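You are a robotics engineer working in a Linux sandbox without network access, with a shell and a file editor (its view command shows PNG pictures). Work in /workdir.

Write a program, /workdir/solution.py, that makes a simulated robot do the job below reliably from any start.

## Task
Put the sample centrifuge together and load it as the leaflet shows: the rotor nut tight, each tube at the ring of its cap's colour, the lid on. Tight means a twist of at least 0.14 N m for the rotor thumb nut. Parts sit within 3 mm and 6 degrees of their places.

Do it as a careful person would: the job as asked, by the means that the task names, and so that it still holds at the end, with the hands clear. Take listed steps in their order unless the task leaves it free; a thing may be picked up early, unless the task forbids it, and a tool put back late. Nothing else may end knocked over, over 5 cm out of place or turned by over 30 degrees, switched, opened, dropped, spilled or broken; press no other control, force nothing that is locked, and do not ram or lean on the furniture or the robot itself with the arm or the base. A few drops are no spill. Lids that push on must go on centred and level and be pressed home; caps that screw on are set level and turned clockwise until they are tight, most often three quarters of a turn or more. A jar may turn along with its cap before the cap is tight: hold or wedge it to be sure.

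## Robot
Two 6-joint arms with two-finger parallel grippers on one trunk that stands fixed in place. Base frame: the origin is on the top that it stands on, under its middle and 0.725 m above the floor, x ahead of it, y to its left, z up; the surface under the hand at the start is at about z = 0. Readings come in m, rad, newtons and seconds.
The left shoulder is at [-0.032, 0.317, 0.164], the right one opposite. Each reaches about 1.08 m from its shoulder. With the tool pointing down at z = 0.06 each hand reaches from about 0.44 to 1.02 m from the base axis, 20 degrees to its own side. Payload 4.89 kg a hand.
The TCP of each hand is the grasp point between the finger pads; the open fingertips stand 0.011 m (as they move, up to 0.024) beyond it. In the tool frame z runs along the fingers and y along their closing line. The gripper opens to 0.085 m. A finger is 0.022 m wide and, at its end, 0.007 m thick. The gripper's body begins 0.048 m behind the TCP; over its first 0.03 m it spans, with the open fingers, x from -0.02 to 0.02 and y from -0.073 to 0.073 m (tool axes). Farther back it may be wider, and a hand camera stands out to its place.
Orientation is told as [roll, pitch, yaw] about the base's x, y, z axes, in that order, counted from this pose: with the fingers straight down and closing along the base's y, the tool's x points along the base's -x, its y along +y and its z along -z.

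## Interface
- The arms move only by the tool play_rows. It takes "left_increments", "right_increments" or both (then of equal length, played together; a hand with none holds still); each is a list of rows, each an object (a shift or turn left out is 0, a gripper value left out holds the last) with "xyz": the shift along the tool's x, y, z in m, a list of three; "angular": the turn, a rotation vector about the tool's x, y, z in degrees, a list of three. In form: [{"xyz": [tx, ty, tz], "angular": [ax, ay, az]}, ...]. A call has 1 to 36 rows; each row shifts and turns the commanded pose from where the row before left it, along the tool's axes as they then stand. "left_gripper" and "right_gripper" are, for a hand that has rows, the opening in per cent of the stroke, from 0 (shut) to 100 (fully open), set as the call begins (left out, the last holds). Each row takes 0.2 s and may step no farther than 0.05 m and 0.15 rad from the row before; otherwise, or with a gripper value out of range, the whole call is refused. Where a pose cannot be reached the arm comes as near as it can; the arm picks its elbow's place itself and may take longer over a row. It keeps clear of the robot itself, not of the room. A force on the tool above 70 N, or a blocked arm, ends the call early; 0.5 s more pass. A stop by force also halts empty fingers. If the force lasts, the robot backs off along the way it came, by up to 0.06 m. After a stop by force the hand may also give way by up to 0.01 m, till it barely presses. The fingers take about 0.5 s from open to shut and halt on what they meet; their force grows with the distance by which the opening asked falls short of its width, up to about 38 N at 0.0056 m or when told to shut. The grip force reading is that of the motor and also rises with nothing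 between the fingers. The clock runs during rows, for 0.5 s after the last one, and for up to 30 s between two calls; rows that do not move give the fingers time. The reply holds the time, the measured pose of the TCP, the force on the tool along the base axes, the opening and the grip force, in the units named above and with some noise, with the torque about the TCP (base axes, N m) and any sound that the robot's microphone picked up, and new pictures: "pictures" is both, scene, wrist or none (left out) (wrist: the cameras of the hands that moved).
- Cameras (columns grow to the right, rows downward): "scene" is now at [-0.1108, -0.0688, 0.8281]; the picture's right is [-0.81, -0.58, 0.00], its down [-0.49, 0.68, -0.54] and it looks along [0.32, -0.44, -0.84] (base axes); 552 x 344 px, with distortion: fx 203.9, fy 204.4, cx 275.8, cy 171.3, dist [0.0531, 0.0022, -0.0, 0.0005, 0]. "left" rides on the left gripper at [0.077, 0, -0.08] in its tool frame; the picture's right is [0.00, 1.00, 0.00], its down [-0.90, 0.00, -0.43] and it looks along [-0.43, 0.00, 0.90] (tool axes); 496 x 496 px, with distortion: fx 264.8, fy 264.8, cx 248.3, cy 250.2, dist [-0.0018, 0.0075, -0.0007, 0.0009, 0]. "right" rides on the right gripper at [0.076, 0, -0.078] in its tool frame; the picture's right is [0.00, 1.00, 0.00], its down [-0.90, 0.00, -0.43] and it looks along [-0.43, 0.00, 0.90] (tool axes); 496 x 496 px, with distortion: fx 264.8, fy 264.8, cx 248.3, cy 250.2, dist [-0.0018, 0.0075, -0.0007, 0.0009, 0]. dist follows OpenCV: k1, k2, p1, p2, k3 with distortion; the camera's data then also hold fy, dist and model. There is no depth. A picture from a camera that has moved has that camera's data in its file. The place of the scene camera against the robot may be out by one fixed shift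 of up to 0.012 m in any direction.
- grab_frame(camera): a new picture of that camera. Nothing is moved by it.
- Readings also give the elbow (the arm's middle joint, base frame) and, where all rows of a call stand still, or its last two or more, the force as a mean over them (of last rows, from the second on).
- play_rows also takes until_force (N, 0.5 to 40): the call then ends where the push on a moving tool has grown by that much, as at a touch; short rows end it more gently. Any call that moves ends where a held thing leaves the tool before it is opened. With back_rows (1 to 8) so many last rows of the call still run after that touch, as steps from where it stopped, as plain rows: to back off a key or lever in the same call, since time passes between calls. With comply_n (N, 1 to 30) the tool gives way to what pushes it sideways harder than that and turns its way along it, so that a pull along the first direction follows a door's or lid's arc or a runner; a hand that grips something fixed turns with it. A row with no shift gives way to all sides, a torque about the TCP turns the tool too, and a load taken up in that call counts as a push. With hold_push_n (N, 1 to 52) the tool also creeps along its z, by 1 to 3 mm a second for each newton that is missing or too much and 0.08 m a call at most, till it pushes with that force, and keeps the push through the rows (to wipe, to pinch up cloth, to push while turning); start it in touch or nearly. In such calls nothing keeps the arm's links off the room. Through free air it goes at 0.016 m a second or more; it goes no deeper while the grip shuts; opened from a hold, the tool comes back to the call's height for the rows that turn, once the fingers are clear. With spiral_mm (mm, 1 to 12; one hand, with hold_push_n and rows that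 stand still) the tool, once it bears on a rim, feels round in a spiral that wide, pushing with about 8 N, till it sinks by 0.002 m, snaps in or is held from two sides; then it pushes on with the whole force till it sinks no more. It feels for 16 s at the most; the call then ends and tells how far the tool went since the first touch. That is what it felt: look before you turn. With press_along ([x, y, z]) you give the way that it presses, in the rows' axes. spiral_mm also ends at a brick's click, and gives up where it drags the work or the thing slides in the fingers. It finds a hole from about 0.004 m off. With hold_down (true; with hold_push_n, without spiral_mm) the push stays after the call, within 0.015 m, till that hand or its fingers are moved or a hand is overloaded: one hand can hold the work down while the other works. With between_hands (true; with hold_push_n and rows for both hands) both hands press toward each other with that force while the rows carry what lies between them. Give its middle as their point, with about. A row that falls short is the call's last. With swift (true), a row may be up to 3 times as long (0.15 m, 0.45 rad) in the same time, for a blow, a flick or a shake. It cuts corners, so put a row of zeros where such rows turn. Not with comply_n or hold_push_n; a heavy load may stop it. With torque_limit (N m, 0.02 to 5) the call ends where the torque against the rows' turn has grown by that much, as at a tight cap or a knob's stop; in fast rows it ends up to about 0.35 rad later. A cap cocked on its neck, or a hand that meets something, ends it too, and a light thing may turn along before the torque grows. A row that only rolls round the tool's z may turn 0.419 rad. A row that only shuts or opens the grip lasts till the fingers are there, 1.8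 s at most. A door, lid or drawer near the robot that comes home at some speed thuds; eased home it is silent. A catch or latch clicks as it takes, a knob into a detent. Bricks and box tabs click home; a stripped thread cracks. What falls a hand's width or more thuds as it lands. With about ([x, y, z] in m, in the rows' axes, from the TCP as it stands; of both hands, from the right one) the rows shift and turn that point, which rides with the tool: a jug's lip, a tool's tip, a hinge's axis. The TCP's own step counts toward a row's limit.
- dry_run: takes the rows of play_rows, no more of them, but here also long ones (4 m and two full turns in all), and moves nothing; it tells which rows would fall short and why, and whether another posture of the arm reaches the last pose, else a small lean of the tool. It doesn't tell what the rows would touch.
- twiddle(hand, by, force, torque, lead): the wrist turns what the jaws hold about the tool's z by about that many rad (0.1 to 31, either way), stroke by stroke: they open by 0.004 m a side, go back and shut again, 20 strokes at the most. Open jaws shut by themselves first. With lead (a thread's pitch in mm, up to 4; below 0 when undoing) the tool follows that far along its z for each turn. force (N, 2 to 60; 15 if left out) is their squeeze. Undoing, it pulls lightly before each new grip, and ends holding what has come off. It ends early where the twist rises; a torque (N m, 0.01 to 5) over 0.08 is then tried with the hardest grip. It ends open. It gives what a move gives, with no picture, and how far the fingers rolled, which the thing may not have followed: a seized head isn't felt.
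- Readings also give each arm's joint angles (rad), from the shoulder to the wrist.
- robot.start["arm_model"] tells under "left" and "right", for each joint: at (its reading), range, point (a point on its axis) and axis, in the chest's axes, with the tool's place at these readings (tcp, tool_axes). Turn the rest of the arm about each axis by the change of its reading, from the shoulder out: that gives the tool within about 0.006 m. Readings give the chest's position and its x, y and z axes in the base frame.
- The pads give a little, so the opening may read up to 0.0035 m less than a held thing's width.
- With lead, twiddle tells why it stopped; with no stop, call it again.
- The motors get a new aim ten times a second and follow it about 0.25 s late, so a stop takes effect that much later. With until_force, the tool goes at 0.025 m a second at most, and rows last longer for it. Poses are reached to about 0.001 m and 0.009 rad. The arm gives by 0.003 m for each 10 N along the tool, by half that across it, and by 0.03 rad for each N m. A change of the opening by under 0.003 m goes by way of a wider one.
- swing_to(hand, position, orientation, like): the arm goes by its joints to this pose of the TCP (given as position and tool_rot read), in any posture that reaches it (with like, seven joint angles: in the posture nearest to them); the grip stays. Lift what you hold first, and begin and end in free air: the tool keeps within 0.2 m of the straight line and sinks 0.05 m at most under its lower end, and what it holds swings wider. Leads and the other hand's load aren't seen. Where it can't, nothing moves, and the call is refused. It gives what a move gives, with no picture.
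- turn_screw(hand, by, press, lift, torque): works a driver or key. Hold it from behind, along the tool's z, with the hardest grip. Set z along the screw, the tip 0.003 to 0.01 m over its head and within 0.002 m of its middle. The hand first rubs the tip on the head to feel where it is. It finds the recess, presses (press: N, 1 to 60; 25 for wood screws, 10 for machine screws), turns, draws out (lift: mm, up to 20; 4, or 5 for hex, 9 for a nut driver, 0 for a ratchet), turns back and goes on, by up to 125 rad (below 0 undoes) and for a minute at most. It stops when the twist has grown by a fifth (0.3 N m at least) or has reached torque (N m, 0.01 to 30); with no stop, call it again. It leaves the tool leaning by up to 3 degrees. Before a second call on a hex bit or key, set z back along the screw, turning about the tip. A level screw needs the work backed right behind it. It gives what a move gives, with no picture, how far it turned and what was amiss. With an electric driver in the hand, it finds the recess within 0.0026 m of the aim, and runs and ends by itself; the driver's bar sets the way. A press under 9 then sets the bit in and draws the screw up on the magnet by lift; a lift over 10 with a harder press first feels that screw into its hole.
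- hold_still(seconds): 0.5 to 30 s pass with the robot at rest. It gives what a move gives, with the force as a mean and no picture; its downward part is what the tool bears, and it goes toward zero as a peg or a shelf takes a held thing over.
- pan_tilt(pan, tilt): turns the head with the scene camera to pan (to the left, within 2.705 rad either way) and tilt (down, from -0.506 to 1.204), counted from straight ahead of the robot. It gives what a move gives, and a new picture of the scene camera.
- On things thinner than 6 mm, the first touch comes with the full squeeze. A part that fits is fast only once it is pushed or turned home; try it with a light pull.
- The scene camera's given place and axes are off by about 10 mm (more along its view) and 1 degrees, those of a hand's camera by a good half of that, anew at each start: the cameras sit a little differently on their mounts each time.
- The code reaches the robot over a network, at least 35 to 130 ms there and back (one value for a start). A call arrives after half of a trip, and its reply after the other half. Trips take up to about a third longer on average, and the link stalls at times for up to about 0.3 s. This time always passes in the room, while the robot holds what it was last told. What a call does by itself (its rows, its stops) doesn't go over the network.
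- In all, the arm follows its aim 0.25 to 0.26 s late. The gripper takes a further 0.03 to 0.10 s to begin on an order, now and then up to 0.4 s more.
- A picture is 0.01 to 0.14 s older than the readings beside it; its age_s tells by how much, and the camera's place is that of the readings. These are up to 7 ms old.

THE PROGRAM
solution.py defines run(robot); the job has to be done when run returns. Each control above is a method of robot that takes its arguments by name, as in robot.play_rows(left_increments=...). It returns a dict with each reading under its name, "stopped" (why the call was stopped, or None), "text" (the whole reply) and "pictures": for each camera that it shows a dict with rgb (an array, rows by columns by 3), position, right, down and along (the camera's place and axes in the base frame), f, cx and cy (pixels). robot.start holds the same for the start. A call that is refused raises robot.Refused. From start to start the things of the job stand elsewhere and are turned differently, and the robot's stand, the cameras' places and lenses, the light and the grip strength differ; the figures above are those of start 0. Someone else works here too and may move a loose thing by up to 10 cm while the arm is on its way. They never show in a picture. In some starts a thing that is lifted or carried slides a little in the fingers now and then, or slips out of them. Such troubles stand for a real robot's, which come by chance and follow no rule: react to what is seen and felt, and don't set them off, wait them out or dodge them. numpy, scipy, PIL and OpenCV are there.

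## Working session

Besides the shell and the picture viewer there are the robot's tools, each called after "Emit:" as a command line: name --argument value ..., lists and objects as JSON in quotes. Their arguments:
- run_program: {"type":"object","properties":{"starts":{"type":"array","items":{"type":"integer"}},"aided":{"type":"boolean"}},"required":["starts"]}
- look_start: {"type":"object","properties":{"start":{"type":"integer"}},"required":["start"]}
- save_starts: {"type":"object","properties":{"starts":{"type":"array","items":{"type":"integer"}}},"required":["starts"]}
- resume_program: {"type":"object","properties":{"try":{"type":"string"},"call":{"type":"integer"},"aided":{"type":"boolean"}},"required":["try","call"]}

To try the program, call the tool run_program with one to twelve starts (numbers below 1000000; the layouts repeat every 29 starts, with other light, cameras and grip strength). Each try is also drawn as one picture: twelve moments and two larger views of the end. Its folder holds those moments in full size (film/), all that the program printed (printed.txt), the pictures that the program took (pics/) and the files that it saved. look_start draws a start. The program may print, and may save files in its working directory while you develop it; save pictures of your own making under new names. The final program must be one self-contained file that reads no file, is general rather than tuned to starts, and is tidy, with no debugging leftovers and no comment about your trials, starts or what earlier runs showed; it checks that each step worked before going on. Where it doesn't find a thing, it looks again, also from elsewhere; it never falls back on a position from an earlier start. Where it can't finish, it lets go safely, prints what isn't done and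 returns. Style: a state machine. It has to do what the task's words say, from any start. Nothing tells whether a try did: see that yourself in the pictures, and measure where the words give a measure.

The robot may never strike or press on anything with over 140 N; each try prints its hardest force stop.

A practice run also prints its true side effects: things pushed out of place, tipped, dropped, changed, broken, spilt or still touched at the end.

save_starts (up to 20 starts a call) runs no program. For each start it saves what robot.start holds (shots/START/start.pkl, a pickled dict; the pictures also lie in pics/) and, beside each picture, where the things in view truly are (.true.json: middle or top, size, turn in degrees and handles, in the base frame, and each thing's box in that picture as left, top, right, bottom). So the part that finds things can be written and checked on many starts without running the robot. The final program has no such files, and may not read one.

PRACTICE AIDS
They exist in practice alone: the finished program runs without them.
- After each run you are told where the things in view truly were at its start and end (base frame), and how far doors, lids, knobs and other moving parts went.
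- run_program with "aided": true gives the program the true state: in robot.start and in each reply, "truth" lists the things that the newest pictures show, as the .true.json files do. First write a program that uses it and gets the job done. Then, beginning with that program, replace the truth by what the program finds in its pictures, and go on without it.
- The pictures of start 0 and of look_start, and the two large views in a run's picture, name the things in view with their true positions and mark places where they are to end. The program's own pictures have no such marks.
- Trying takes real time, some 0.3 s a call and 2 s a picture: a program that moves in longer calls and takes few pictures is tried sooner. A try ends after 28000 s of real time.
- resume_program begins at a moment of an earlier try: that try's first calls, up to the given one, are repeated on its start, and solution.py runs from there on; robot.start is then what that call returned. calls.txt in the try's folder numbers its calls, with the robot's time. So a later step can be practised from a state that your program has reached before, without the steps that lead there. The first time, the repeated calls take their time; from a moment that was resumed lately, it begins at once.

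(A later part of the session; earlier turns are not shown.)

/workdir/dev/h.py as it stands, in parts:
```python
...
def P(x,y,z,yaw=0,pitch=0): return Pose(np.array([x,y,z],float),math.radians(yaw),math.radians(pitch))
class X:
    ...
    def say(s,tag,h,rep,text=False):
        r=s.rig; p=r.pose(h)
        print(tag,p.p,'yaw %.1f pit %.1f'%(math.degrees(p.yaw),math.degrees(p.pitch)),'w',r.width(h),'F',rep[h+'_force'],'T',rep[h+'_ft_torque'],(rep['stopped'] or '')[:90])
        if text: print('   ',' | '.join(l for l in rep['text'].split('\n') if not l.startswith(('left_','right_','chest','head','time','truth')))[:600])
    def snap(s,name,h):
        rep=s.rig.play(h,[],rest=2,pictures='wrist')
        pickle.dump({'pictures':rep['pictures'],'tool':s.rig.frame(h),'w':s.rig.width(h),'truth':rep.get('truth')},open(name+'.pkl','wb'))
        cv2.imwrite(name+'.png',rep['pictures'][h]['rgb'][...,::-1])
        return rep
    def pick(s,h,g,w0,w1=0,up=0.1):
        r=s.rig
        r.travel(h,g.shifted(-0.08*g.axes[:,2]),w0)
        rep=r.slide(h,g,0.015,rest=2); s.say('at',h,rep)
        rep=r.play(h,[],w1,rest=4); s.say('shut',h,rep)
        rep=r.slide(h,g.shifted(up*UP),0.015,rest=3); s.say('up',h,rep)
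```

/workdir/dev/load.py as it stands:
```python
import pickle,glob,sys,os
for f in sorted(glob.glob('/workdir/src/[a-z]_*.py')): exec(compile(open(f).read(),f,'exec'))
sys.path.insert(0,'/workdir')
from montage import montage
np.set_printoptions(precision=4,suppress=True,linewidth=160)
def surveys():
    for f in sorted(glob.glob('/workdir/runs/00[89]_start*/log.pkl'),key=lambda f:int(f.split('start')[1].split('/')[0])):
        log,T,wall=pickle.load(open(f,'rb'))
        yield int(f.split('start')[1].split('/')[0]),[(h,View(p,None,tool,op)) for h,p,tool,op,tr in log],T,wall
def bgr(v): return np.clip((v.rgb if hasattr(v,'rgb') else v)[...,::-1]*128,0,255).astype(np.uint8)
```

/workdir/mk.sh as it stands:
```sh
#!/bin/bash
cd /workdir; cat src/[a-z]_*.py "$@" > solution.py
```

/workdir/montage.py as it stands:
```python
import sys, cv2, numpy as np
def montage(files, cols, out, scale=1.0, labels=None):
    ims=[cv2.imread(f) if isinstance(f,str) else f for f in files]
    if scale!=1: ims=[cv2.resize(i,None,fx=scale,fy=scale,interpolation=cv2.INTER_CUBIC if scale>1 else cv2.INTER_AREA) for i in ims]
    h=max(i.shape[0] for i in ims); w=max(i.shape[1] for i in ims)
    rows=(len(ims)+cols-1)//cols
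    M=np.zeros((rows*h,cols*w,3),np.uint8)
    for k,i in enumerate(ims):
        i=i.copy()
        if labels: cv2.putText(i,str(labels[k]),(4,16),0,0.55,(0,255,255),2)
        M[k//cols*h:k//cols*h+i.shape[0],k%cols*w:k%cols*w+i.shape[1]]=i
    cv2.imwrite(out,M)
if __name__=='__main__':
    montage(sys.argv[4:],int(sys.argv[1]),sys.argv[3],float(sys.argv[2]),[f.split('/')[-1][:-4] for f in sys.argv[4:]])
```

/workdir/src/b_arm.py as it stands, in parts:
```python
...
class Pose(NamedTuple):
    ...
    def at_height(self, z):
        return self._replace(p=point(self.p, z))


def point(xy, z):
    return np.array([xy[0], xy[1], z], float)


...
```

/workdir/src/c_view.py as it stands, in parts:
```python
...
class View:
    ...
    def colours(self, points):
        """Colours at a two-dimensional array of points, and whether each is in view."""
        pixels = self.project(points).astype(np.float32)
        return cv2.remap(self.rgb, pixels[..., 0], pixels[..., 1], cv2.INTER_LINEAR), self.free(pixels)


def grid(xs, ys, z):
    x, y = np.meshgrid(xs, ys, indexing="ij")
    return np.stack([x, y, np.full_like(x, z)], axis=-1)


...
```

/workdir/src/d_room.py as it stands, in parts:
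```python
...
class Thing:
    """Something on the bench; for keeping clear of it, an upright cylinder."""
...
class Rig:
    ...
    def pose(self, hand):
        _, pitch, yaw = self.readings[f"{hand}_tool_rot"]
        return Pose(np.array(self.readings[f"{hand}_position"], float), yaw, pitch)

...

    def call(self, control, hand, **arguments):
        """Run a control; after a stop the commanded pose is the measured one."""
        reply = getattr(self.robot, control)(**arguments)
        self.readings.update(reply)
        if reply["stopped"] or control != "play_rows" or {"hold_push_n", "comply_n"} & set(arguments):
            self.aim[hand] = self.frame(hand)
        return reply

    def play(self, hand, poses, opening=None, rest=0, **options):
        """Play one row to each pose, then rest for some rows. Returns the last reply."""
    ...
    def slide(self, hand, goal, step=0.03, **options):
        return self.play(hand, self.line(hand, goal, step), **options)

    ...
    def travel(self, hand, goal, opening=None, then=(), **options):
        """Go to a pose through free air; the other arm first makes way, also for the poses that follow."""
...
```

Emit:
resume_program --try "013_start2" --call 11 --aided true

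```text
start 2: the program ran to its end; ended at 77 s after 25 calls; force stops 0; side effects: spin nut is still touched; picture: runs/014_start2/film.png
truly, at the start (base frame, m): rotor middle [0.288, 0.197, 0.013], turned -65.0 degrees; clamp washer middle [0.073, 0.195, 0.005], turned -7.0 degrees; red capped tube middle [0.351, -0.329, 0.056], turned -80.0 degrees; steel bucket middle [0.46, -0.414, 0.032], turned 77.0 degrees; blue capped tube middle [0.331, -0.208, 0.056], turned -80.0 degrees; steel bucket middle [0.297, -0.529, 0.032], turned -165.0 degrees; yellow capped tube middle [0.338, -0.249, 0.056], turned -80.0 degrees; steel bucket middle [0.432, -0.204, 0.032], turned 124.0 degrees; red capped tube middle [0.365, -0.41, 0.056], turned -80.0 degrees; blue capped tube middle [0.345, -0.289, 0.056], turned -80.0 degrees; steel bucket middle [0.11, -0.061, 0.032], turned -90.0 degrees; yellow capped tube middle [0.358, -0.37, 0.056], turned -80.0 degrees; dome lid middle [0.512, 0.222, 0.05], turned -90.0 degrees; rotor thumb nut middle [0.213, 0.38, 0.008], turned 34.0 degrees; centrifuge leaflet middle [0.581, -0.164, 0.133], turned -89.0 degrees; centrifuge base middle [0.33, -0.04, 0.077], turned -90.0 degrees
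truly, at the end (base frame, m): rotor middle [0.33, -0.039, 0.116], turned -90.0 degrees; clamp washer middle [0.331, -0.04, 0.134], turned -6.0 degrees; steel bucket middle [0.078, -0.307, 0.032], turned 171.0 degrees; red capped tube middle [0.351, -0.329, 0.056], turned -80.0 degrees; steel bucket middle [0.46, -0.414, 0.032], turned 77.0 degrees; blue capped tube middle [0.331, -0.208, 0.056], turned -80.0 degrees; steel bucket middle [0.297, -0.529, 0.032], turned -165.0 degrees; yellow capped tube middle [0.338, -0.249, 0.056], turned -80.0 degrees; steel bucket middle [0.432, -0.204, 0.032], turned 124.0 degrees; red capped tube middle [0.365, -0.41, 0.056], turned -80.0 degrees; steel bucket middle [0.189, -0.297, 0.032], turned -30.0 degrees; blue capped tube middle [0.345, -0.289, 0.056], turned -80.0 degrees; steel bucket middle [0.11, -0.061, 0.032], turned -90.0 degrees; yellow capped tube middle [0.358, -0.37, 0.056], turned -80.0 degrees; dome lid middle [0.512, 0.222, 0.05], turned -90.0 degrees; rotor thumb nut middle [0.33, -0.04, 0.154], turned -56.0 degrees
at [0.0729 0.1942 0.024 ] yaw 0.1 pit 0.0 w 0.06 F [0.4, 0.2, -0.2] T [0.02, -0.02, -0.01] 
shut [0.0729 0.1943 0.0242] yaw 0.1 pit 0.0 w 0.0312 F [-0.5, -1.1, 0.3] T [0.02, -0.02, -0.02] 
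up [0.0735 0.1952 0.1941] yaw 0.1 pit 0.0 w 0.0312 F [-0.3, 0.8, -1.1] T [-0.02, 0.0, -0.01] 
touch [ 0.3306 -0.0401  0.1531] yaw 0.1 pit 0.0 w 0.0312 F [0.0, 0.6, 0.2] T [0.02, 0.0, -0.01] stopped in row 12 (right hand): the force on the tool changed by as much as was asked; the
    right joints allow a turn about the tool's z of: [2.269, -3.665] | stopped in row 12 (right hand): the force on the tool changed by as much as was asked; the commanded pose now lies on the row's line, as far along as the tool got
at [0.2131 0.3801 0.0267] yaw 89.7 pit -0.1 w 0.0599 F [-0.3, 0.4, -0.7] T [-0.03, -0.01, 0.03] 
shut [0.2131 0.3802 0.0268] yaw 89.7 pit -0.1 w 0.0319 F [0.0, 0.2, 2.2] T [-0.02, -0.03, 0.04] 
up [0.2139 0.3804 0.1958] yaw 89.7 pit -0.1 w 0.0319 F [0.5, -0.4, -0.1] T [0.02, 0.02, 0.03] 
touch [ 0.3303 -0.0398  0.1728] yaw -0.1 pit 0.1 w 0.0319 F [-0.8, 0.4, 0.1] T [-0.1, 0.0, -0.01] stopped in row 9 (right hand): the force on the tool changed by as much as was asked; the 
    right joints allow a turn about the tool's z of: [2.269, -3.665] | stopped in row 9 (right hand): the force on the tool changed by as much as was asked; the commanded pose now lies on the row's line, as far along as the tool got
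```

```bash
cd /workdir && python3 montage.py 4 0.7 m.png runs/013_start2/rotor_{held,above,touch}.png runs/014_start2/{rotor_on,washer_held,washer_above,washer_on,nut_held,nut_above,nut_touch}.png; cat > dev/e1.py <<'E'
def run(robot):
    x=X(robot); r=x.rig; h='right'
    for k in range(4):
        rep=r.call('twiddle',h,hand=h,by=12,force=15,torque=0.25,lead=2); x.say('tw',h,rep,1)
        rep=x.snap('tw%d'%k,h)
        print([(t['name'],t['centre'],t['yaw']) for t in rep['truth'] if t['name'] in('rotor','rotor thumb nut','clamp washer')])
E
./mk.sh dev/h.py dev/e1.py
```

```text
(no output)
```

View /workdir/m.png

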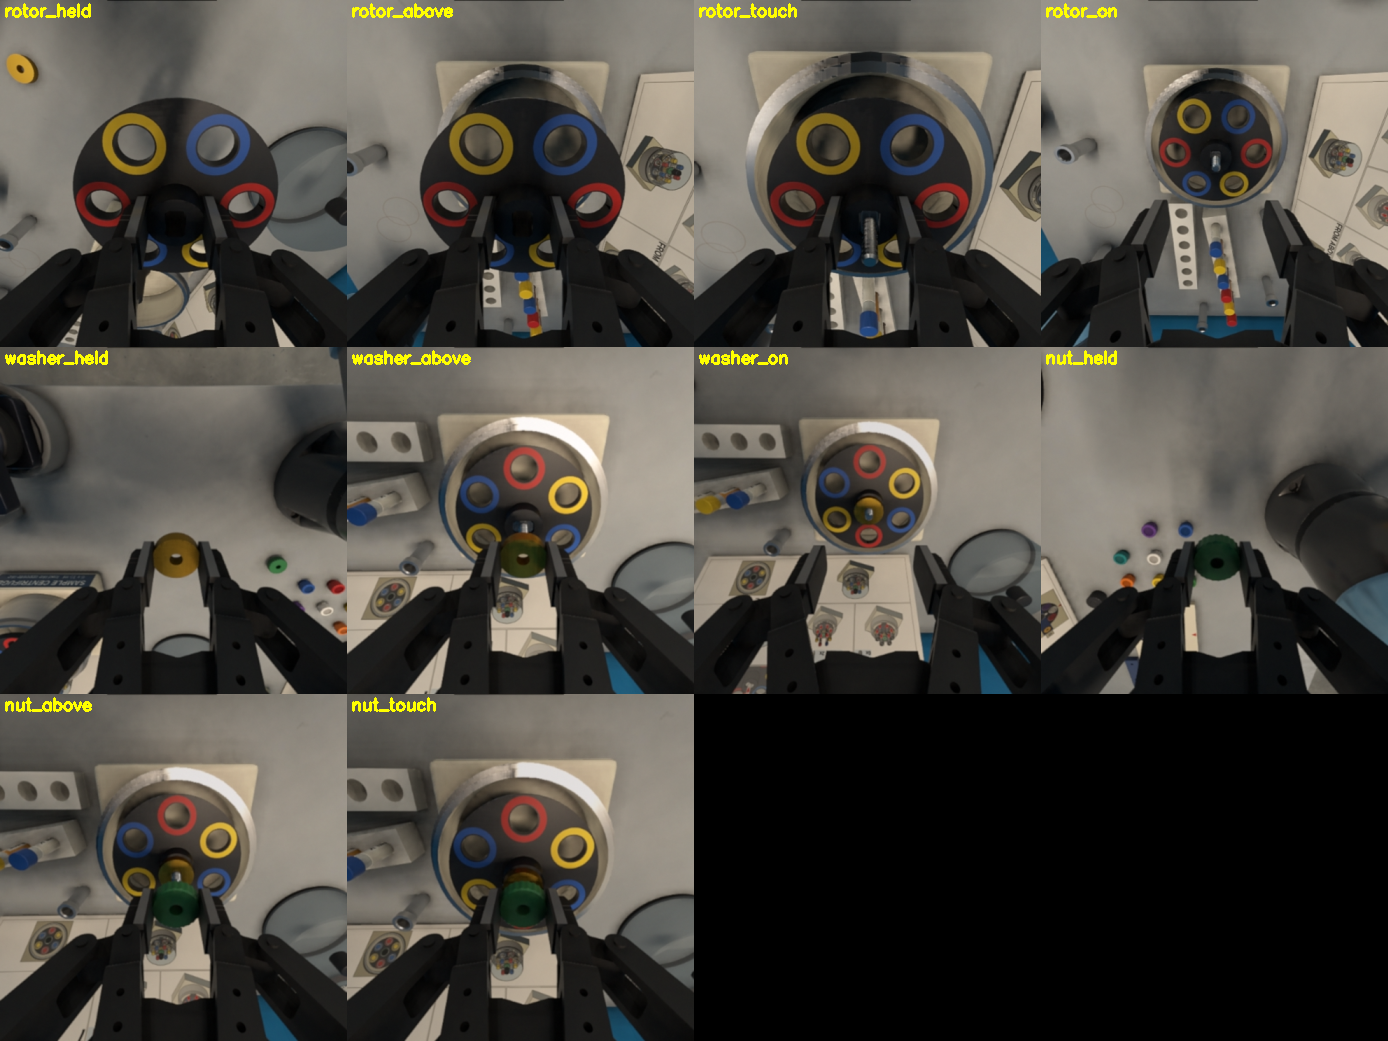

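Emit:
resume_program --try "014_start2" --call 36 --aided true

```text
start 2: the program crashed; ended at 77 s after 0 calls; force stops 0; side effects: spin nut is still touched; picture: runs/015_start2/film.png
truly, at the start (base frame, m): rotor middle [0.288, 0.197, 0.013], turned -65.0 degrees; clamp washer middle [0.073, 0.195, 0.005], turned -7.0 degrees; red capped tube middle [0.351, -0.329, 0.056], turned -80.0 degrees; steel bucket middle [0.46, -0.414, 0.032], turned 77.0 degrees; blue capped tube middle [0.331, -0.208, 0.056], turned -80.0 degrees; steel bucket middle [0.297, -0.529, 0.032], turned -165.0 degrees; yellow capped tube middle [0.338, -0.249, 0.056], turned -80.0 degrees; steel bucket middle [0.432, -0.204, 0.032], turned 124.0 degrees; red capped tube middle [0.365, -0.41, 0.056], turned -80.0 degrees; blue capped tube middle [0.345, -0.289, 0.056], turned -80.0 degrees; steel bucket middle [0.11, -0.061, 0.032], turned -90.0 degrees; yellow capped tube middle [0.358, -0.37, 0.056], turned -80.0 degrees; dome lid middle [0.512, 0.222, 0.05], turned -90.0 degrees; rotor thumb nut middle [0.213, 0.38, 0.008], turned 34.0 degrees; centrifuge leaflet middle [0.581, -0.164, 0.133], turned -89.0 degrees; centrifuge base middle [0.33, -0.04, 0.077], turned -90.0 degrees
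truly, at the end (base frame, m): rotor middle [0.33, -0.039, 0.116], turned -90.0 degrees; clamp washer middle [0.331, -0.04, 0.134], turned -6.0 degrees; steel bucket middle [0.078, -0.307, 0.032], turned 171.0 degrees; red capped tube middle [0.351, -0.329, 0.056], turned -80.0 degrees; steel bucket middle [0.46, -0.414, 0.032], turned 77.0 degrees; blue capped tube middle [0.331, -0.208, 0.056], turned -80.0 degrees; steel bucket middle [0.297, -0.529, 0.032], turned -165.0 degrees; yellow capped tube middle [0.338, -0.249, 0.056], turned -80.0 degrees; steel bucket middle [0.432, -0.204, 0.032], turned 124.0 degrees; red capped tube middle [0.365, -0.41, 0.056], turned -80.0 degrees; steel bucket middle [0.189, -0.297, 0.032], turned -30.0 degrees; blue capped tube middle [0.345, -0.289, 0.056], turned -80.0 degrees; steel bucket middle [0.11, -0.061, 0.032], turned -90.0 degrees; yellow capped tube middle [0.358, -0.37, 0.056], turned -80.0 degrees; dome lid middle [0.512, 0.222, 0.05], turned -90.0 degrees; rotor thumb nut middle [0.329, -0.04, 0.161], turned -56.0 degrees
Traceback (most recent call last):
  File "solution.py", line 656, in run
    rep=r.call('twiddle',h,hand=h,by=12,force=15,torque=0.25,lead=2); x.say('tw',h,rep,1)
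TypeError: Rig.call() got multiple values for argument 'hand'
```

```bash
cd /workdir && sed -i 's/def call(self, control, hand, \*\*arguments):/def call(self, control, hand, \/, **arguments):/' src/d_room.py && sed -i "s/^    for k in range(4):/    x.say('start',h,robot.start)\n    for k in range(4):/" dev/e1.py && ./mk.sh dev/h.py dev/e1.py; cat runs/015_start2/calls.txt | tail -3; cat runs/014_start2/calls.txt | tail -3
```

```text
34 74.0 s play_rows
35 76.0 s play_rows
36 77.0 s play_rows
34 73.7 s play_rows
35 76.1 s play_rows
36 77.0 s play_rows
```

Emit:
resume_program --try "014_start2" --call 36 --aided true

```text
start 2: the program ran to its end; ended at 245 s after 8 calls; force stops 0; side effects: none; picture: runs/016_start2/film.png
truly, at the start (base frame, m): rotor middle [0.288, 0.197, 0.013], turned -65.0 degrees; clamp washer middle [0.073, 0.195, 0.005], turned -7.0 degrees; red capped tube middle [0.351, -0.329, 0.056], turned -80.0 degrees; steel bucket middle [0.46, -0.414, 0.032], turned 77.0 degrees; blue capped tube middle [0.331, -0.208, 0.056], turned -80.0 degrees; steel bucket middle [0.297, -0.529, 0.032], turned -165.0 degrees; yellow capped tube middle [0.338, -0.249, 0.056], turned -80.0 degrees; steel bucket middle [0.432, -0.204, 0.032], turned 124.0 degrees; red capped tube middle [0.365, -0.41, 0.056], turned -80.0 degrees; blue capped tube middle [0.345, -0.289, 0.056], turned -80.0 degrees; steel bucket middle [0.11, -0.061, 0.032], turned -90.0 degrees; yellow capped tube middle [0.358, -0.37, 0.056], turned -80.0 degrees; dome lid middle [0.512, 0.222, 0.05], turned -90.0 degrees; rotor thumb nut middle [0.213, 0.38, 0.008], turned 34.0 degrees; centrifuge leaflet middle [0.581, -0.164, 0.133], turned -89.0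 degrees; centrifuge base middle [0.33, -0.04, 0.077], turned -90.0 degrees
truly, at the end (base frame, m): rotor middle [0.33, -0.039, 0.116], turned -90.0 degrees; clamp washer middle [0.331, -0.04, 0.134], turned -6.0 degrees; steel bucket middle [0.078, -0.307, 0.032], turned 171.0 degrees; red capped tube middle [0.351, -0.329, 0.056], turned -80.0 degrees; steel bucket middle [0.46, -0.414, 0.032], turned 77.0 degrees; blue capped tube middle [0.331, -0.208, 0.056], turned -80.0 degrees; steel bucket middle [0.297, -0.529, 0.032], turned -165.0 degrees; yellow capped tube middle [0.338, -0.249, 0.056], turned -80.0 degrees; steel bucket middle [0.432, -0.204, 0.032], turned 124.0 degrees; red capped tube middle [0.365, -0.41, 0.056], turned -80.0 degrees; steel bucket middle [0.189, -0.297, 0.032], turned -30.0 degrees; blue capped tube middle [0.345, -0.289, 0.056], turned -80.0 degrees; steel bucket middle [0.11, -0.061, 0.032], turned -90.0 degrees; yellow capped tube middle [0.358, -0.37, 0.056], turned -80.0 degrees; dome lid middle [0.512, 0.222, 0.05], turned -90.0 degrees; rotor thumb nut middle [0.33, -0.04, 0.146], turned -166.0 degrees
start [ 0.3296 -0.0401  0.1791] yaw 0.0 pit 0.2 w 0.0319 F [0.4, -0.4, 0.4] T [-0.01, 0.02, 0.01] 
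tw [ 0.33   -0.0397  0.1774] yaw 32.6 pit -0.2 w 0.0477 F [0.1, -0.4, -1.1] T [-0.01, 0.04, 0.04] 
    fingers rolled: 12.008 | strokes: 6
[('rotor', [0.33, -0.039, 0.116], -90.0), ('clamp washer', [0.331, -0.04, 0.134], -6.0), ('rotor thumb nut', [0.33, -0.04, 0.152], -27.0)]
tw [ 0.3296 -0.0401  0.1755] yaw -115.1 pit -0.1 w 0.0477 F [-0.3, 0.4, -0.3] T [-0.01, -0.02, -0.01] 
    fingers rolled: 12.008 | strokes: 5
[('rotor', [0.33, -0.039, 0.116], -90.0), ('clamp washer', [0.331, -0.04, 0.134], -6.0), ('rotor thumb nut', [0.33, -0.04, 0.15], 5.0)]
tw [ 0.33   -0.0404  0.174 ] yaw -83.3 pit -0.6 w 0.0473 F [-0.1, -0.3, -0.3] T [0.01, -0.01, 0.01] 
    fingers rolled: 12.008 | strokes: 5
[('rotor', [0.33, -0.039, 0.116], -90.0), ('clamp washer', [0.331, -0.04, 0.134], -6.0), ('rotor thumb nut', [0.33, -0.04, 0.147], 35.0)]
tw [ 0.33   -0.0396  0.1731] yaw -53.0 pit -0.7 w 0.0468 F [0.8, -0.5, 0.1] T [0.0, -0.01, 0.0] the twist at the wrist rose to the torque asked for
    fingers rolled: 2.81 | strokes: 3 | stopped: the twist at the wrist rose to the torque asked for
[('rotor', [0.33, -0.039, 0.116], -90.0), ('clamp washer', [0.331, -0.04, 0.134], -6.0), ('rotor thumb nut', [0.33, -0.04, 0.146], -166.0)]
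```

```bash
cd /workdir && cat > dev/e1.py <<'E'
def run(robot):
    x=X(robot); r=x.rig; h='right'
    x.say('start',h,robot.start)
    p=r.pose(h)._replace(pitch=0)
    p=p._replace(p=np.array([.33,-.04,.165]))
    r.slide(h,p._replace(yaw=0.8)); r.play(h,[],0,rest=4)
    for k in range(16):
        p=p._replace(yaw=0.8-0.06*(k+1))
        rep=r.play(h,[p],rest=4,pictures='wrist')
        print(round(math.degrees(r.pose(h).yaw),1),rep[h+'_ft_torque'][2],[t['yaw'] for t in rep['truth'] if t['name'] in('rotor','rotor thumb nut')],rep.get('sound'),end=' | ')
    print(rep.keys())
E
./mk.sh dev/h.py dev/e1.py
```

```text
(no output)
```

Emit:
resume_program --try "016_start2" --call 44 --aided true

```text
start 2: the program ran to its end; ended at 274 s after 18 calls; force stops 0; side effects: spin nut is still touched; picture: runs/017_start2/film.png
truly, at the start (base frame, m): rotor middle [0.288, 0.197, 0.013], turned -65.0 degrees; clamp washer middle [0.073, 0.195, 0.005], turned -7.0 degrees; red capped tube middle [0.351, -0.329, 0.056], turned -80.0 degrees; steel bucket middle [0.46, -0.414, 0.032], turned 77.0 degrees; blue capped tube middle [0.331, -0.208, 0.056], turned -80.0 degrees; steel bucket middle [0.297, -0.529, 0.032], turned -165.0 degrees; yellow capped tube middle [0.338, -0.249, 0.056], turned -80.0 degrees; steel bucket middle [0.432, -0.204, 0.032], turned 124.0 degrees; red capped tube middle [0.365, -0.41, 0.056], turned -80.0 degrees; blue capped tube middle [0.345, -0.289, 0.056], turned -80.0 degrees; steel bucket middle [0.11, -0.061, 0.032], turned -90.0 degrees; yellow capped tube middle [0.358, -0.37, 0.056], turned -80.0 degrees; dome lid middle [0.512, 0.222, 0.05], turned -90.0 degrees; rotor thumb nut middle [0.213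, 0.38, 0.008], turned 34.0 degrees; centrifuge leaflet middle [0.581, -0.164, 0.133], turned -89.0 degrees; centrifuge base middle [0.33, -0.04, 0.077], turned -90.0 degrees
truly, at the end (base frame, m): rotor middle [0.33, -0.039, 0.116], turned -90.0 degrees; clamp washer middle [0.331, -0.04, 0.134], turned -6.0 degrees; steel bucket middle [0.078, -0.307, 0.032], turned 171.0 degrees; red capped tube middle [0.351, -0.329, 0.056], turned -80.0 degrees; steel bucket middle [0.46, -0.414, 0.032], turned 77.0 degrees; blue capped tube middle [0.331, -0.208, 0.056], turned -80.0 degrees; steel bucket middle [0.297, -0.529, 0.032], turned -165.0 degrees; yellow capped tube middle [0.338, -0.249, 0.056], turned -80.0 degrees; steel bucket middle [0.432, -0.204, 0.032], turned 124.0 degrees; red capped tube middle [0.365, -0.41, 0.056], turned -80.0 degrees; steel bucket middle [0.189, -0.297, 0.032], turned -30.0 degrees; blue capped tube middle [0.345, -0.289, 0.056], turned -80.0 degrees; steel bucket middle [0.11, -0.061, 0.032], turned -90.0 degrees; yellow capped tube middle [0.358, -0.37, 0.056], turned -80.0 degrees; dome lid middle [0.512, 0.222, 0.05], turned -90.0 degrees; rotor thumb nut middle [0.33, -0.04, 0.146], turned -169.0 degrees
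start [ 0.3301 -0.0399  0.1735] yaw -51.4 pit -0.2 w 0.0471 F [-0.1, 0.1, 0.7] T [0.0, 0.03, 0.01] 
44.1 0.9 [-90.0, -169.0] None | 40.0 0.76 [-90.0, -169.0] None | 36.7 0.57 [-90.0, -169.0] None | 32.8 0.61 [-90.0, -169.0] None | 29.7 0.48 [-90.0, -169.0] None | 25.8 0.48 [-90.0, -169.0] None | 22.4 0.33 [-90.0, -169.0] None | 18.8 0.22 [-90.0, -169.0] None | 14.9 0.12 [-90.0, -169.0] None | 11.9 0.32 [-90.0, -169.0] None | 9.1 0.69 [-90.0, -169.0] None | 6.1 0.86 [-90.0, -169.0] None | 2.2 0.7 [-90.0, -169.0] None | -1.2 0.66 [-90.0, -169.0] None | -4.8 0.53 [-90.0, -169.0] None | -8.4 0.53 [-90.0, -169.0] None | dict_keys(['stopped', 'text', 'time', 'left_position', 'left_tool_rot', 'left_force', 'left_mean force', 'left_ft_torque', 'left_width', 'left_grasp_force', 'left_joint angles', 'left_elbow', 'right_position', 'right_tool_rot', 'right_force', 'right_mean force', 'right_ft_torque', 'right_width', 'right_grasp_force', 'right_joint angles', 'right_elbow', "right joints allow a turn about the tool's z of", 'chest position', 'chest axes', 'head pan, tilt', 'truth', 'pictures'])
```

```bash
cd /workdir && cat > dev/e1.py <<'E'
def run(robot):
    x=X(robot); r=x.rig; h='right'
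    x.room.things+=[Thing('base',np.array([.33,-.04]),.09,.155),Thing('lid',np.array([.512,.222]),.09,.1)]
    r.slide(h,P(.33,-.04,.25,0))
    x.pick(h,P(.432,-.204,.075,0),0.055,up=0.17)
    x.snap('bucket_held',h)
    r.travel(h,P(.3775,-.0395,.21,0)); x.snap('bucket_above',h)
    for dx,dy in ((0,0),(1.5,0),(-1.5,0),(2.5,0),(-2.5,0),(0,1.5),(0,-1.5),(0,2.5),(0,-2.5),(4,0),(0,4)):
        r.slide(h,P(.3775+dx/1e3,-.0395+dy/1e3,.192,0),rest=2)
        rep=r.slide(h,P(.3775+dx/1e3,-.0395+dy/1e3,.172,0),0.004,until_force=3); p=r.pose(h).p
        print((dx,dy),np.round((p-[.3775,-.0395,0])*1e3,1),rep[h+'_force'],bool(rep['stopped']))
        r.slide(h,r.pose(h).at_height(.192))
    r.slide(h,P(.3775,-.0395,.192,0),rest=2)
    rep=r.slide(h,P(.3775,-.0395,.125,0),0.004,until_force=3); x.say('in',h,rep)
    r.play(h,[],0.038,rest=3); r.slide(h,P(.3775,-.0395,.22,0)); x.snap('bucket_in',h)
    x.pick(h,P(.331,-.208,.108,-80+90+90),0.04,up=0.15)
    x.snap('tube_held',h)
    r.travel(h,P(.3775,-.0395,.24,0)); x.snap('tube_above',h)
    for dx,dy in ((0,0),(2,0),(-2,0),(3.5,0),(0,2),(0,-2),(0,3.5),(5,0)):
        r.slide(h,P(.3775+dx/1e3,-.0395+dy/1e3,.228,0),rest=2)
        rep=r.slide(h,P(.3775+dx/1e3,-.0395+dy/1e3,.2,0),0.004,until_force=3); p=r.pose(h).p
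        print((dx,dy),np.round((p-[.3775,-.0395,0])*1e3,1),rep[h+'_force'],bool(rep['stopped']))
        r.slide(h,r.pose(h).at_height(.228))
    x.snap('tube_held2',h)
    r.slide(h,P(.3775,-.0395,.228,0),rest=2)
    rep=r.slide(h,P(.3775,-.0395,.15,0),0.004,until_force=3); x.say('in',h,rep)
    r.play(h,[],0.03,rest=3); r.slide(h,P(.3775,-.0395,.25,0)); x.snap('tube_in',h)
    h='left'
    x.pick(h,P(.512,.222,.102,-90),0.055,up=0.15)
    x.snap('lid_held',h)
    r.travel(h,P(.33,-.04,.28,-90)); x.snap('lid_above',h)
    rep=r.slide(h,P(.33,-.04,.18,-90),0.004,until_force=4); x.say('lid',h,rep,1)
    rep=r.play(h,[],rest=8,hold_push_n=15); x.say('press',h,rep,1)
    r.play(h,[],0.055,rest=3); r.slide(h,P(.33,-.04,.28,-90)); x.snap('lid_on',h)
E
./mk.sh dev/h.py dev/e1.py
```

```text
(no output)
```

Emit:
resume_program --try "016_start2" --call 44 --aided true

```text
start 2: the program ran to its end; ended at 396 s after 97 calls; force stops 0; side effects: none; picture: runs/018_start2/film.png
truly, at the start (base frame, m): rotor middle [0.288, 0.197, 0.013], turned -65.0 degrees; clamp washer middle [0.073, 0.195, 0.005], turned -7.0 degrees; red capped tube middle [0.351, -0.329, 0.056], turned -80.0 degrees; steel bucket middle [0.46, -0.414, 0.032], turned 77.0 degrees; blue capped tube middle [0.331, -0.208, 0.056], turned -80.0 degrees; steel bucket middle [0.297, -0.529, 0.032], turned -165.0 degrees; yellow capped tube middle [0.338, -0.249, 0.056], turned -80.0 degrees; steel bucket middle [0.432, -0.204, 0.032], turned 124.0 degrees; red capped tube middle [0.365, -0.41, 0.056], turned -80.0 degrees; blue capped tube middle [0.345, -0.289, 0.056], turned -80.0 degrees; steel bucket middle [0.11, -0.061, 0.032], turned -90.0 degrees; yellow capped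 tube middle [0.358, -0.37, 0.056], turned -80.0 degrees; dome lid middle [0.512, 0.222, 0.05], turned -90.0 degrees; rotor thumb nut middle [0.213, 0.38, 0.008], turned 34.0 degrees; centrifuge leaflet middle [0.581, -0.164, 0.133], turned -89.0 degrees; centrifuge base middle [0.33, -0.04, 0.077], turned -90.0 degrees
truly, at the end (base frame, m): rotor middle [0.33, -0.039, 0.116], turned -89.0 degrees; clamp washer middle [0.33, -0.04, 0.134], turned -4.0 degrees; steel bucket middle [0.078, -0.307, 0.032], turned 171.0 degrees; red capped tube middle [0.351, -0.329, 0.056], turned -80.0 degrees; steel bucket middle [0.46, -0.414, 0.032], turned 77.0 degrees; blue capped tube middle [0.377, -0.039, 0.112], turned 179.0 degrees; steel bucket middle [0.297, -0.529, 0.032], turned -165.0 degrees; yellow capped tube middle [0.338, -0.249, 0.056], turned -80.0 degrees; steel bucket middle [0.377, -0.039, 0.089], turned 121.0 degrees; red capped tube middle [0.365, -0.41, 0.056], turned -80.0 degrees; steel bucket middle [0.189, -0.297, 0.032], turned -30.0 degrees; blue capped tube middle [0.345, -0.289, 0.056], turned -80.0 degrees; steel bucket middle [0.11, -0.061, 0.032], turned -90.0 degrees; yellow capped tube middle [0.358, -0.37, 0.056], turned -80.0 degrees; dome lid middle [0.331, -0.04, 0.145], turned -90.0 degrees; rotor thumb nut middle [0.33, -0.04, 0.146], turned -167.0 degrees
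180.9] [-0.2, 0.3, -0.1] True
(1.5, 0) [  1.3   0.1 181.2] [0.0, 0.5, -0.3] True
(-1.5, 0) [ -1.6  -0.7 182.3] [1.0, 0.0, 0.9] True
(2.5, 0) [  2.6   0.7 182.1] [0.0, 0.2, 1.2] True
(-2.5, 0) [ -1.9  -0.1 182.8] [0.8, 0.7, 0.2] True
(0, 1.5) [ -0.5   1.2 171.4] [0.8, -0.4, -1.0] False
(0, -1.5) [ -0.4  -1.1 172.1] [0.4, 0.0, -0.7] False
(0, 2.5) [ -0.3   2.1 181.4] [1.1, -0.4, -0.2] True
(0, -2.5) [ -0.1  -1.9 172.6] [-0.2, 0.3, -0.3] False
(4, 0) [  3.6   0.4 184.4] [-0.6, 0.0, 0.0] True
(0, 4) [  0.    3.8 172.1] [0.2, 0.2, -0.2] False
in [ 0.3777 -0.04    0.1344] yaw -0.1 pit -0.3 w 0.0279 F [1.3, 0.9, 0.7] T [0.02, 0.01, -0.01] stopped in row 17 (right hand): the force on the tool changed by as much as was asked; the
at [ 0.3315 -0.2069  0.1085] yaw 99.8 pit 0.0 w 0.0395 F [1.3, 0.0, -0.9] T [0.02, 0.01, -0.02] 
shut [ 0.3316 -0.2068  0.108 ] yaw 99.8 pit 0.0 w 0.0204 F [-0.2, -0.1, 0.5] T [0.02, -0.01, 0.03] 
up [ 0.3313 -0.2075  0.2578] yaw 99.8 pit 0.0 w 0.0204 F [-0.2, 0.2, 0.6] T [0.02, -0.03, -0.04] 
(0, 0) [  0.3   0.9 199.6] [0.0, 0.2, -0.9] False
(2, 0) [  2.    1.1 199.1] [-0.1, -0.3, -0.9] False
(-2, 0) [ -1.5   0.5 198.7] [0.5, 0.1, -0.2] False
(3.5, 0) [  2.7   0.3 199.8] [-1.4, 0.0, -0.8] True
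(0, 2) [  1.1   2.1 200. ] [0.0, 1.0, -0.5] False
(0, -2) [  1.1  -1.7 201. ] [0.3, -0.2, -0.4] False
(0, 3.5) [  1.1   4.1 200.5] [0.1, 0.4, -0.7] False
(5, 0) [  5.2   0.9 212.2] [-1.2, -0.6, -0.2] True
in [ 0.3782 -0.0396  0.163 ] yaw -0.4 pit -0.3 w 0.0204 F [-0.3, 0.9, 1.5] T [0.0, 0.05, -0.01] stopped in row 19 (right hand): the force on the tool changed by as much as was asked; the
at [0.5123 0.2224 0.1027] yaw -90.0 pit 0.1 w 0.0547 F [-0.6, 0.4, -0.5] T [0.02, 0.0, 0.03] 
shut [0.5122 0.2224 0.1029] yaw -90.0 pit 0.1 w 0.0282 F [-1.0, 0.6, 1.6] T [-0.21, 0.12, -0.02] 
up [0.5126 0.2227 0.2524] yaw -90.0 pit 0.1 w 0.0282 F [0.3, -0.3, -1.9] T [0.02, 0.01, 0.04] 
lid [ 0.331  -0.0393  0.1979] yaw -90.0 pit 0.1 w 0.0282 F [0.6, 0.1, -1.0] T [-0.06, -0.09, -0.03] stopped in row 23 (left hand): the force on the tool changed by as much as was asked; the 
    left joints allow a turn about the tool's z of: [2.269, -3.84] | stopped in row 23 (left hand): the force on the tool changed by as much as was asked; the commanded pose now lies on the row's line, as far along as the tool got
press [ 0.331  -0.0396  0.1978] yaw -89.9 pit 0.0 w 0.0282 F [1.4, 2.4, 13.6] T [0.24, 0.46, -0.08] 
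    left joints allow a turn about the tool's z of: [2.269, -3.84]
```

```bash
cd /workdir && python3 montage.py 4 0.7 m.png runs/018_start2/{bucket_held,bucket_above,bucket_in,tube_held,tube_above,tube_held2,tube_in,lid_held,lid_above,lid_on}.png; head -5 runs/018_start2/printed.txt
```

```text
at [ 0.4319 -0.2037  0.0757] yaw -0.2 pit -0.1 w 0.0553 F [0.1, -0.4, 0.0] T [-0.01, -0.04, 0.01] 
shut [ 0.4315 -0.2037  0.0759] yaw -0.2 pit -0.1 w 0.0279 F [0.0, -0.7, -0.4] T [0.04, 0.03, -0.01] 
up [ 0.4318 -0.2043  0.246 ] yaw -0.2 pit -0.2 w 0.0279 F [1.0, 0.0, -0.3] T [0.0, 0.01, 0.01] 
(0, 0) [  0.5   0.3 180.9] [-0.2, 0.3, -0.1] True
(1.5, 0) [  1.3   0.1 181.2] [0.0, 0.5, -0.3] True
```

View /workdir/m.png

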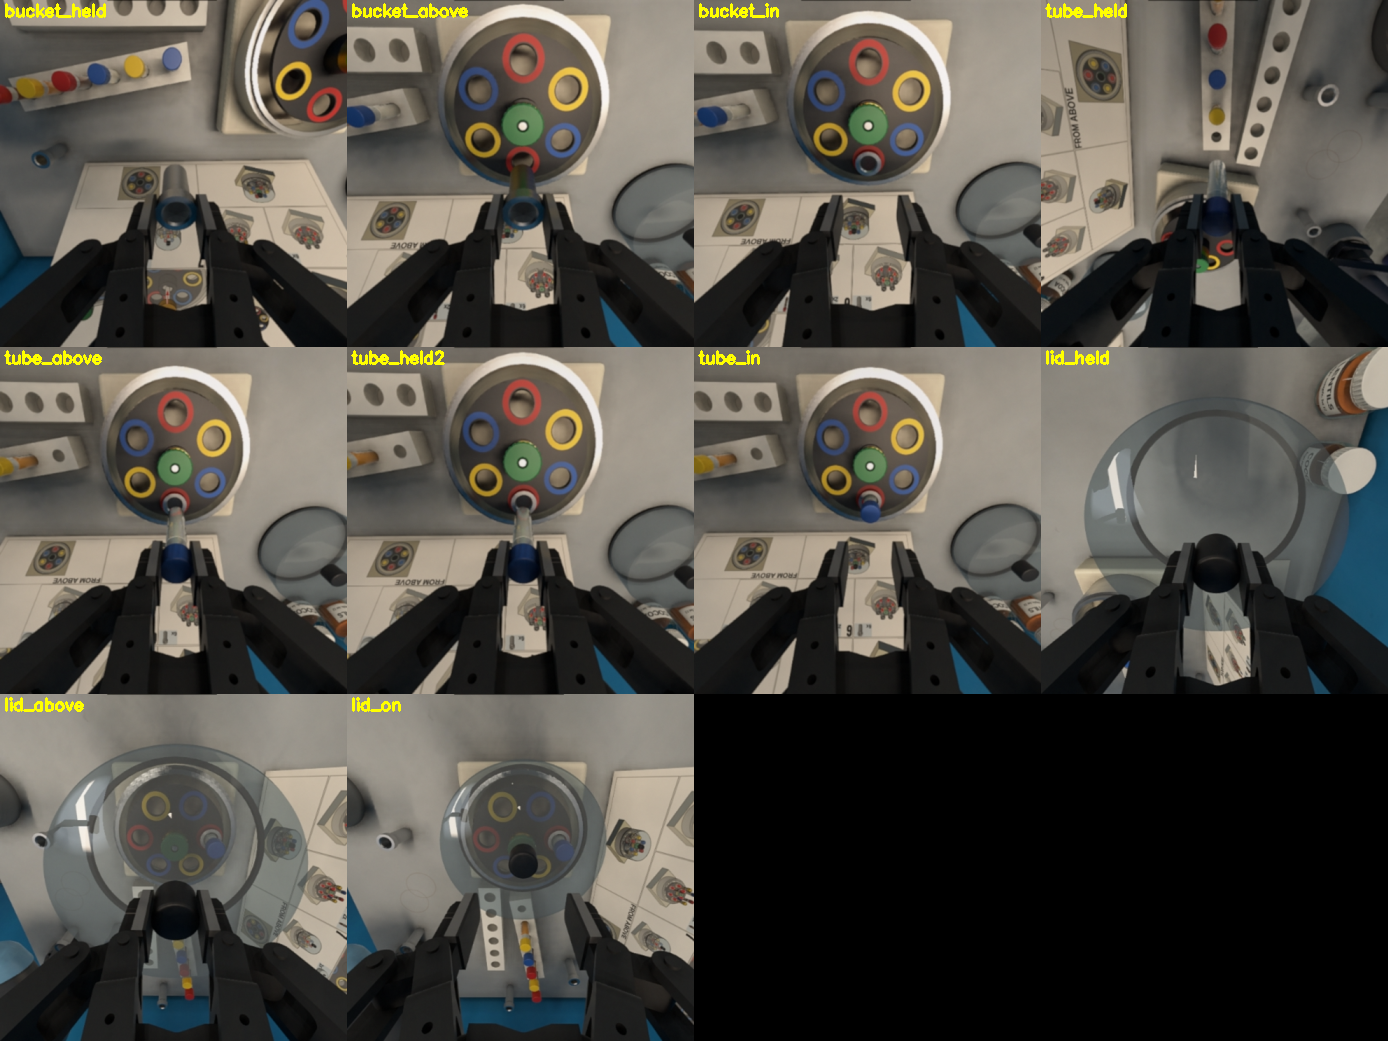

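View /workdir/runs/018_start2/film.png

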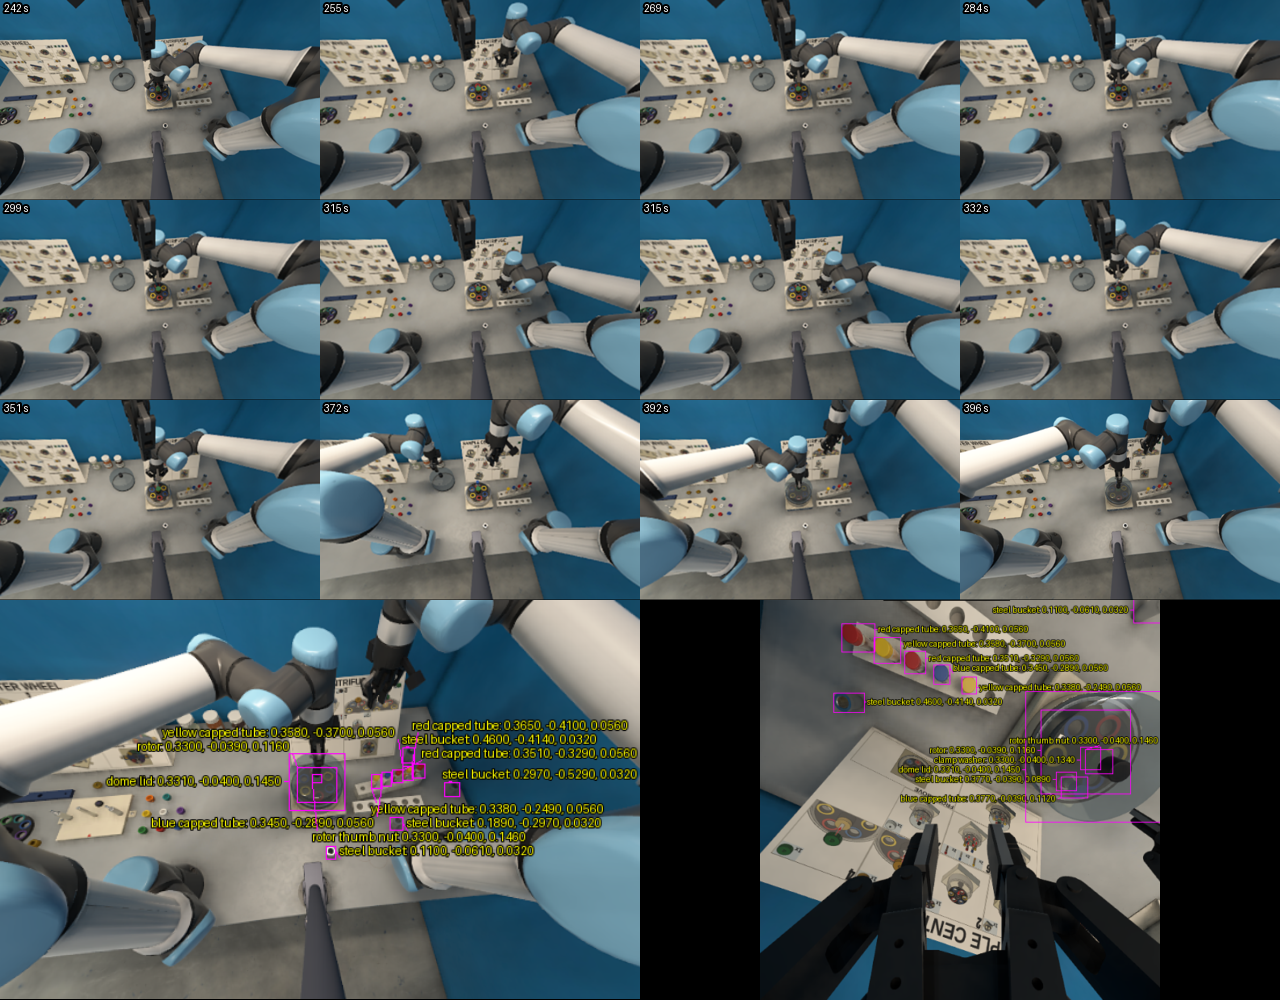

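```bash
cd /workdir/dev && cat > t5.py <<'E'
from load import *
import random
random.seed(1)
Z={'steel bucket':.063,'clamp washer':.009,'rotor thumb nut':.016,'capped':.106}
out={k:[] for k in Z}
for s,views,T,wall in surveys():
    for h,v in views[:8]:
        for (n,c),t in T.items():
            for k,z in Z.items():
                if k in n:
                    d=np.linalg.norm(v.eye-point(c,z))
                    rgb,seen=v.colours(grid(c[0]+np.arange(-.035,.035,.001),c[1]+np.arange(-.035,.035,.001),z))
                    if seen[25:45,25:45].all() and d<0.5: out[k].append((d,bgr(rgb)))
L=[]
for k,n in (('steel bucket',100),('clamp washer',40),('rotor thumb nut',20),('capped',60)):
    print(k,len(out[k])); L+=[im for d,im in sorted(random.sample(out[k],min(n,len(out[k]))),key=lambda a:a[0])]
    while len(L)%20: L.append(np.zeros_like(L[0]))
montage(L,20,'/workdir/m.png',1)
E
python3 t5.py
```

```text
steel bucket 217
clamp washer 46
rotor thumb nut 54
capped 258
```

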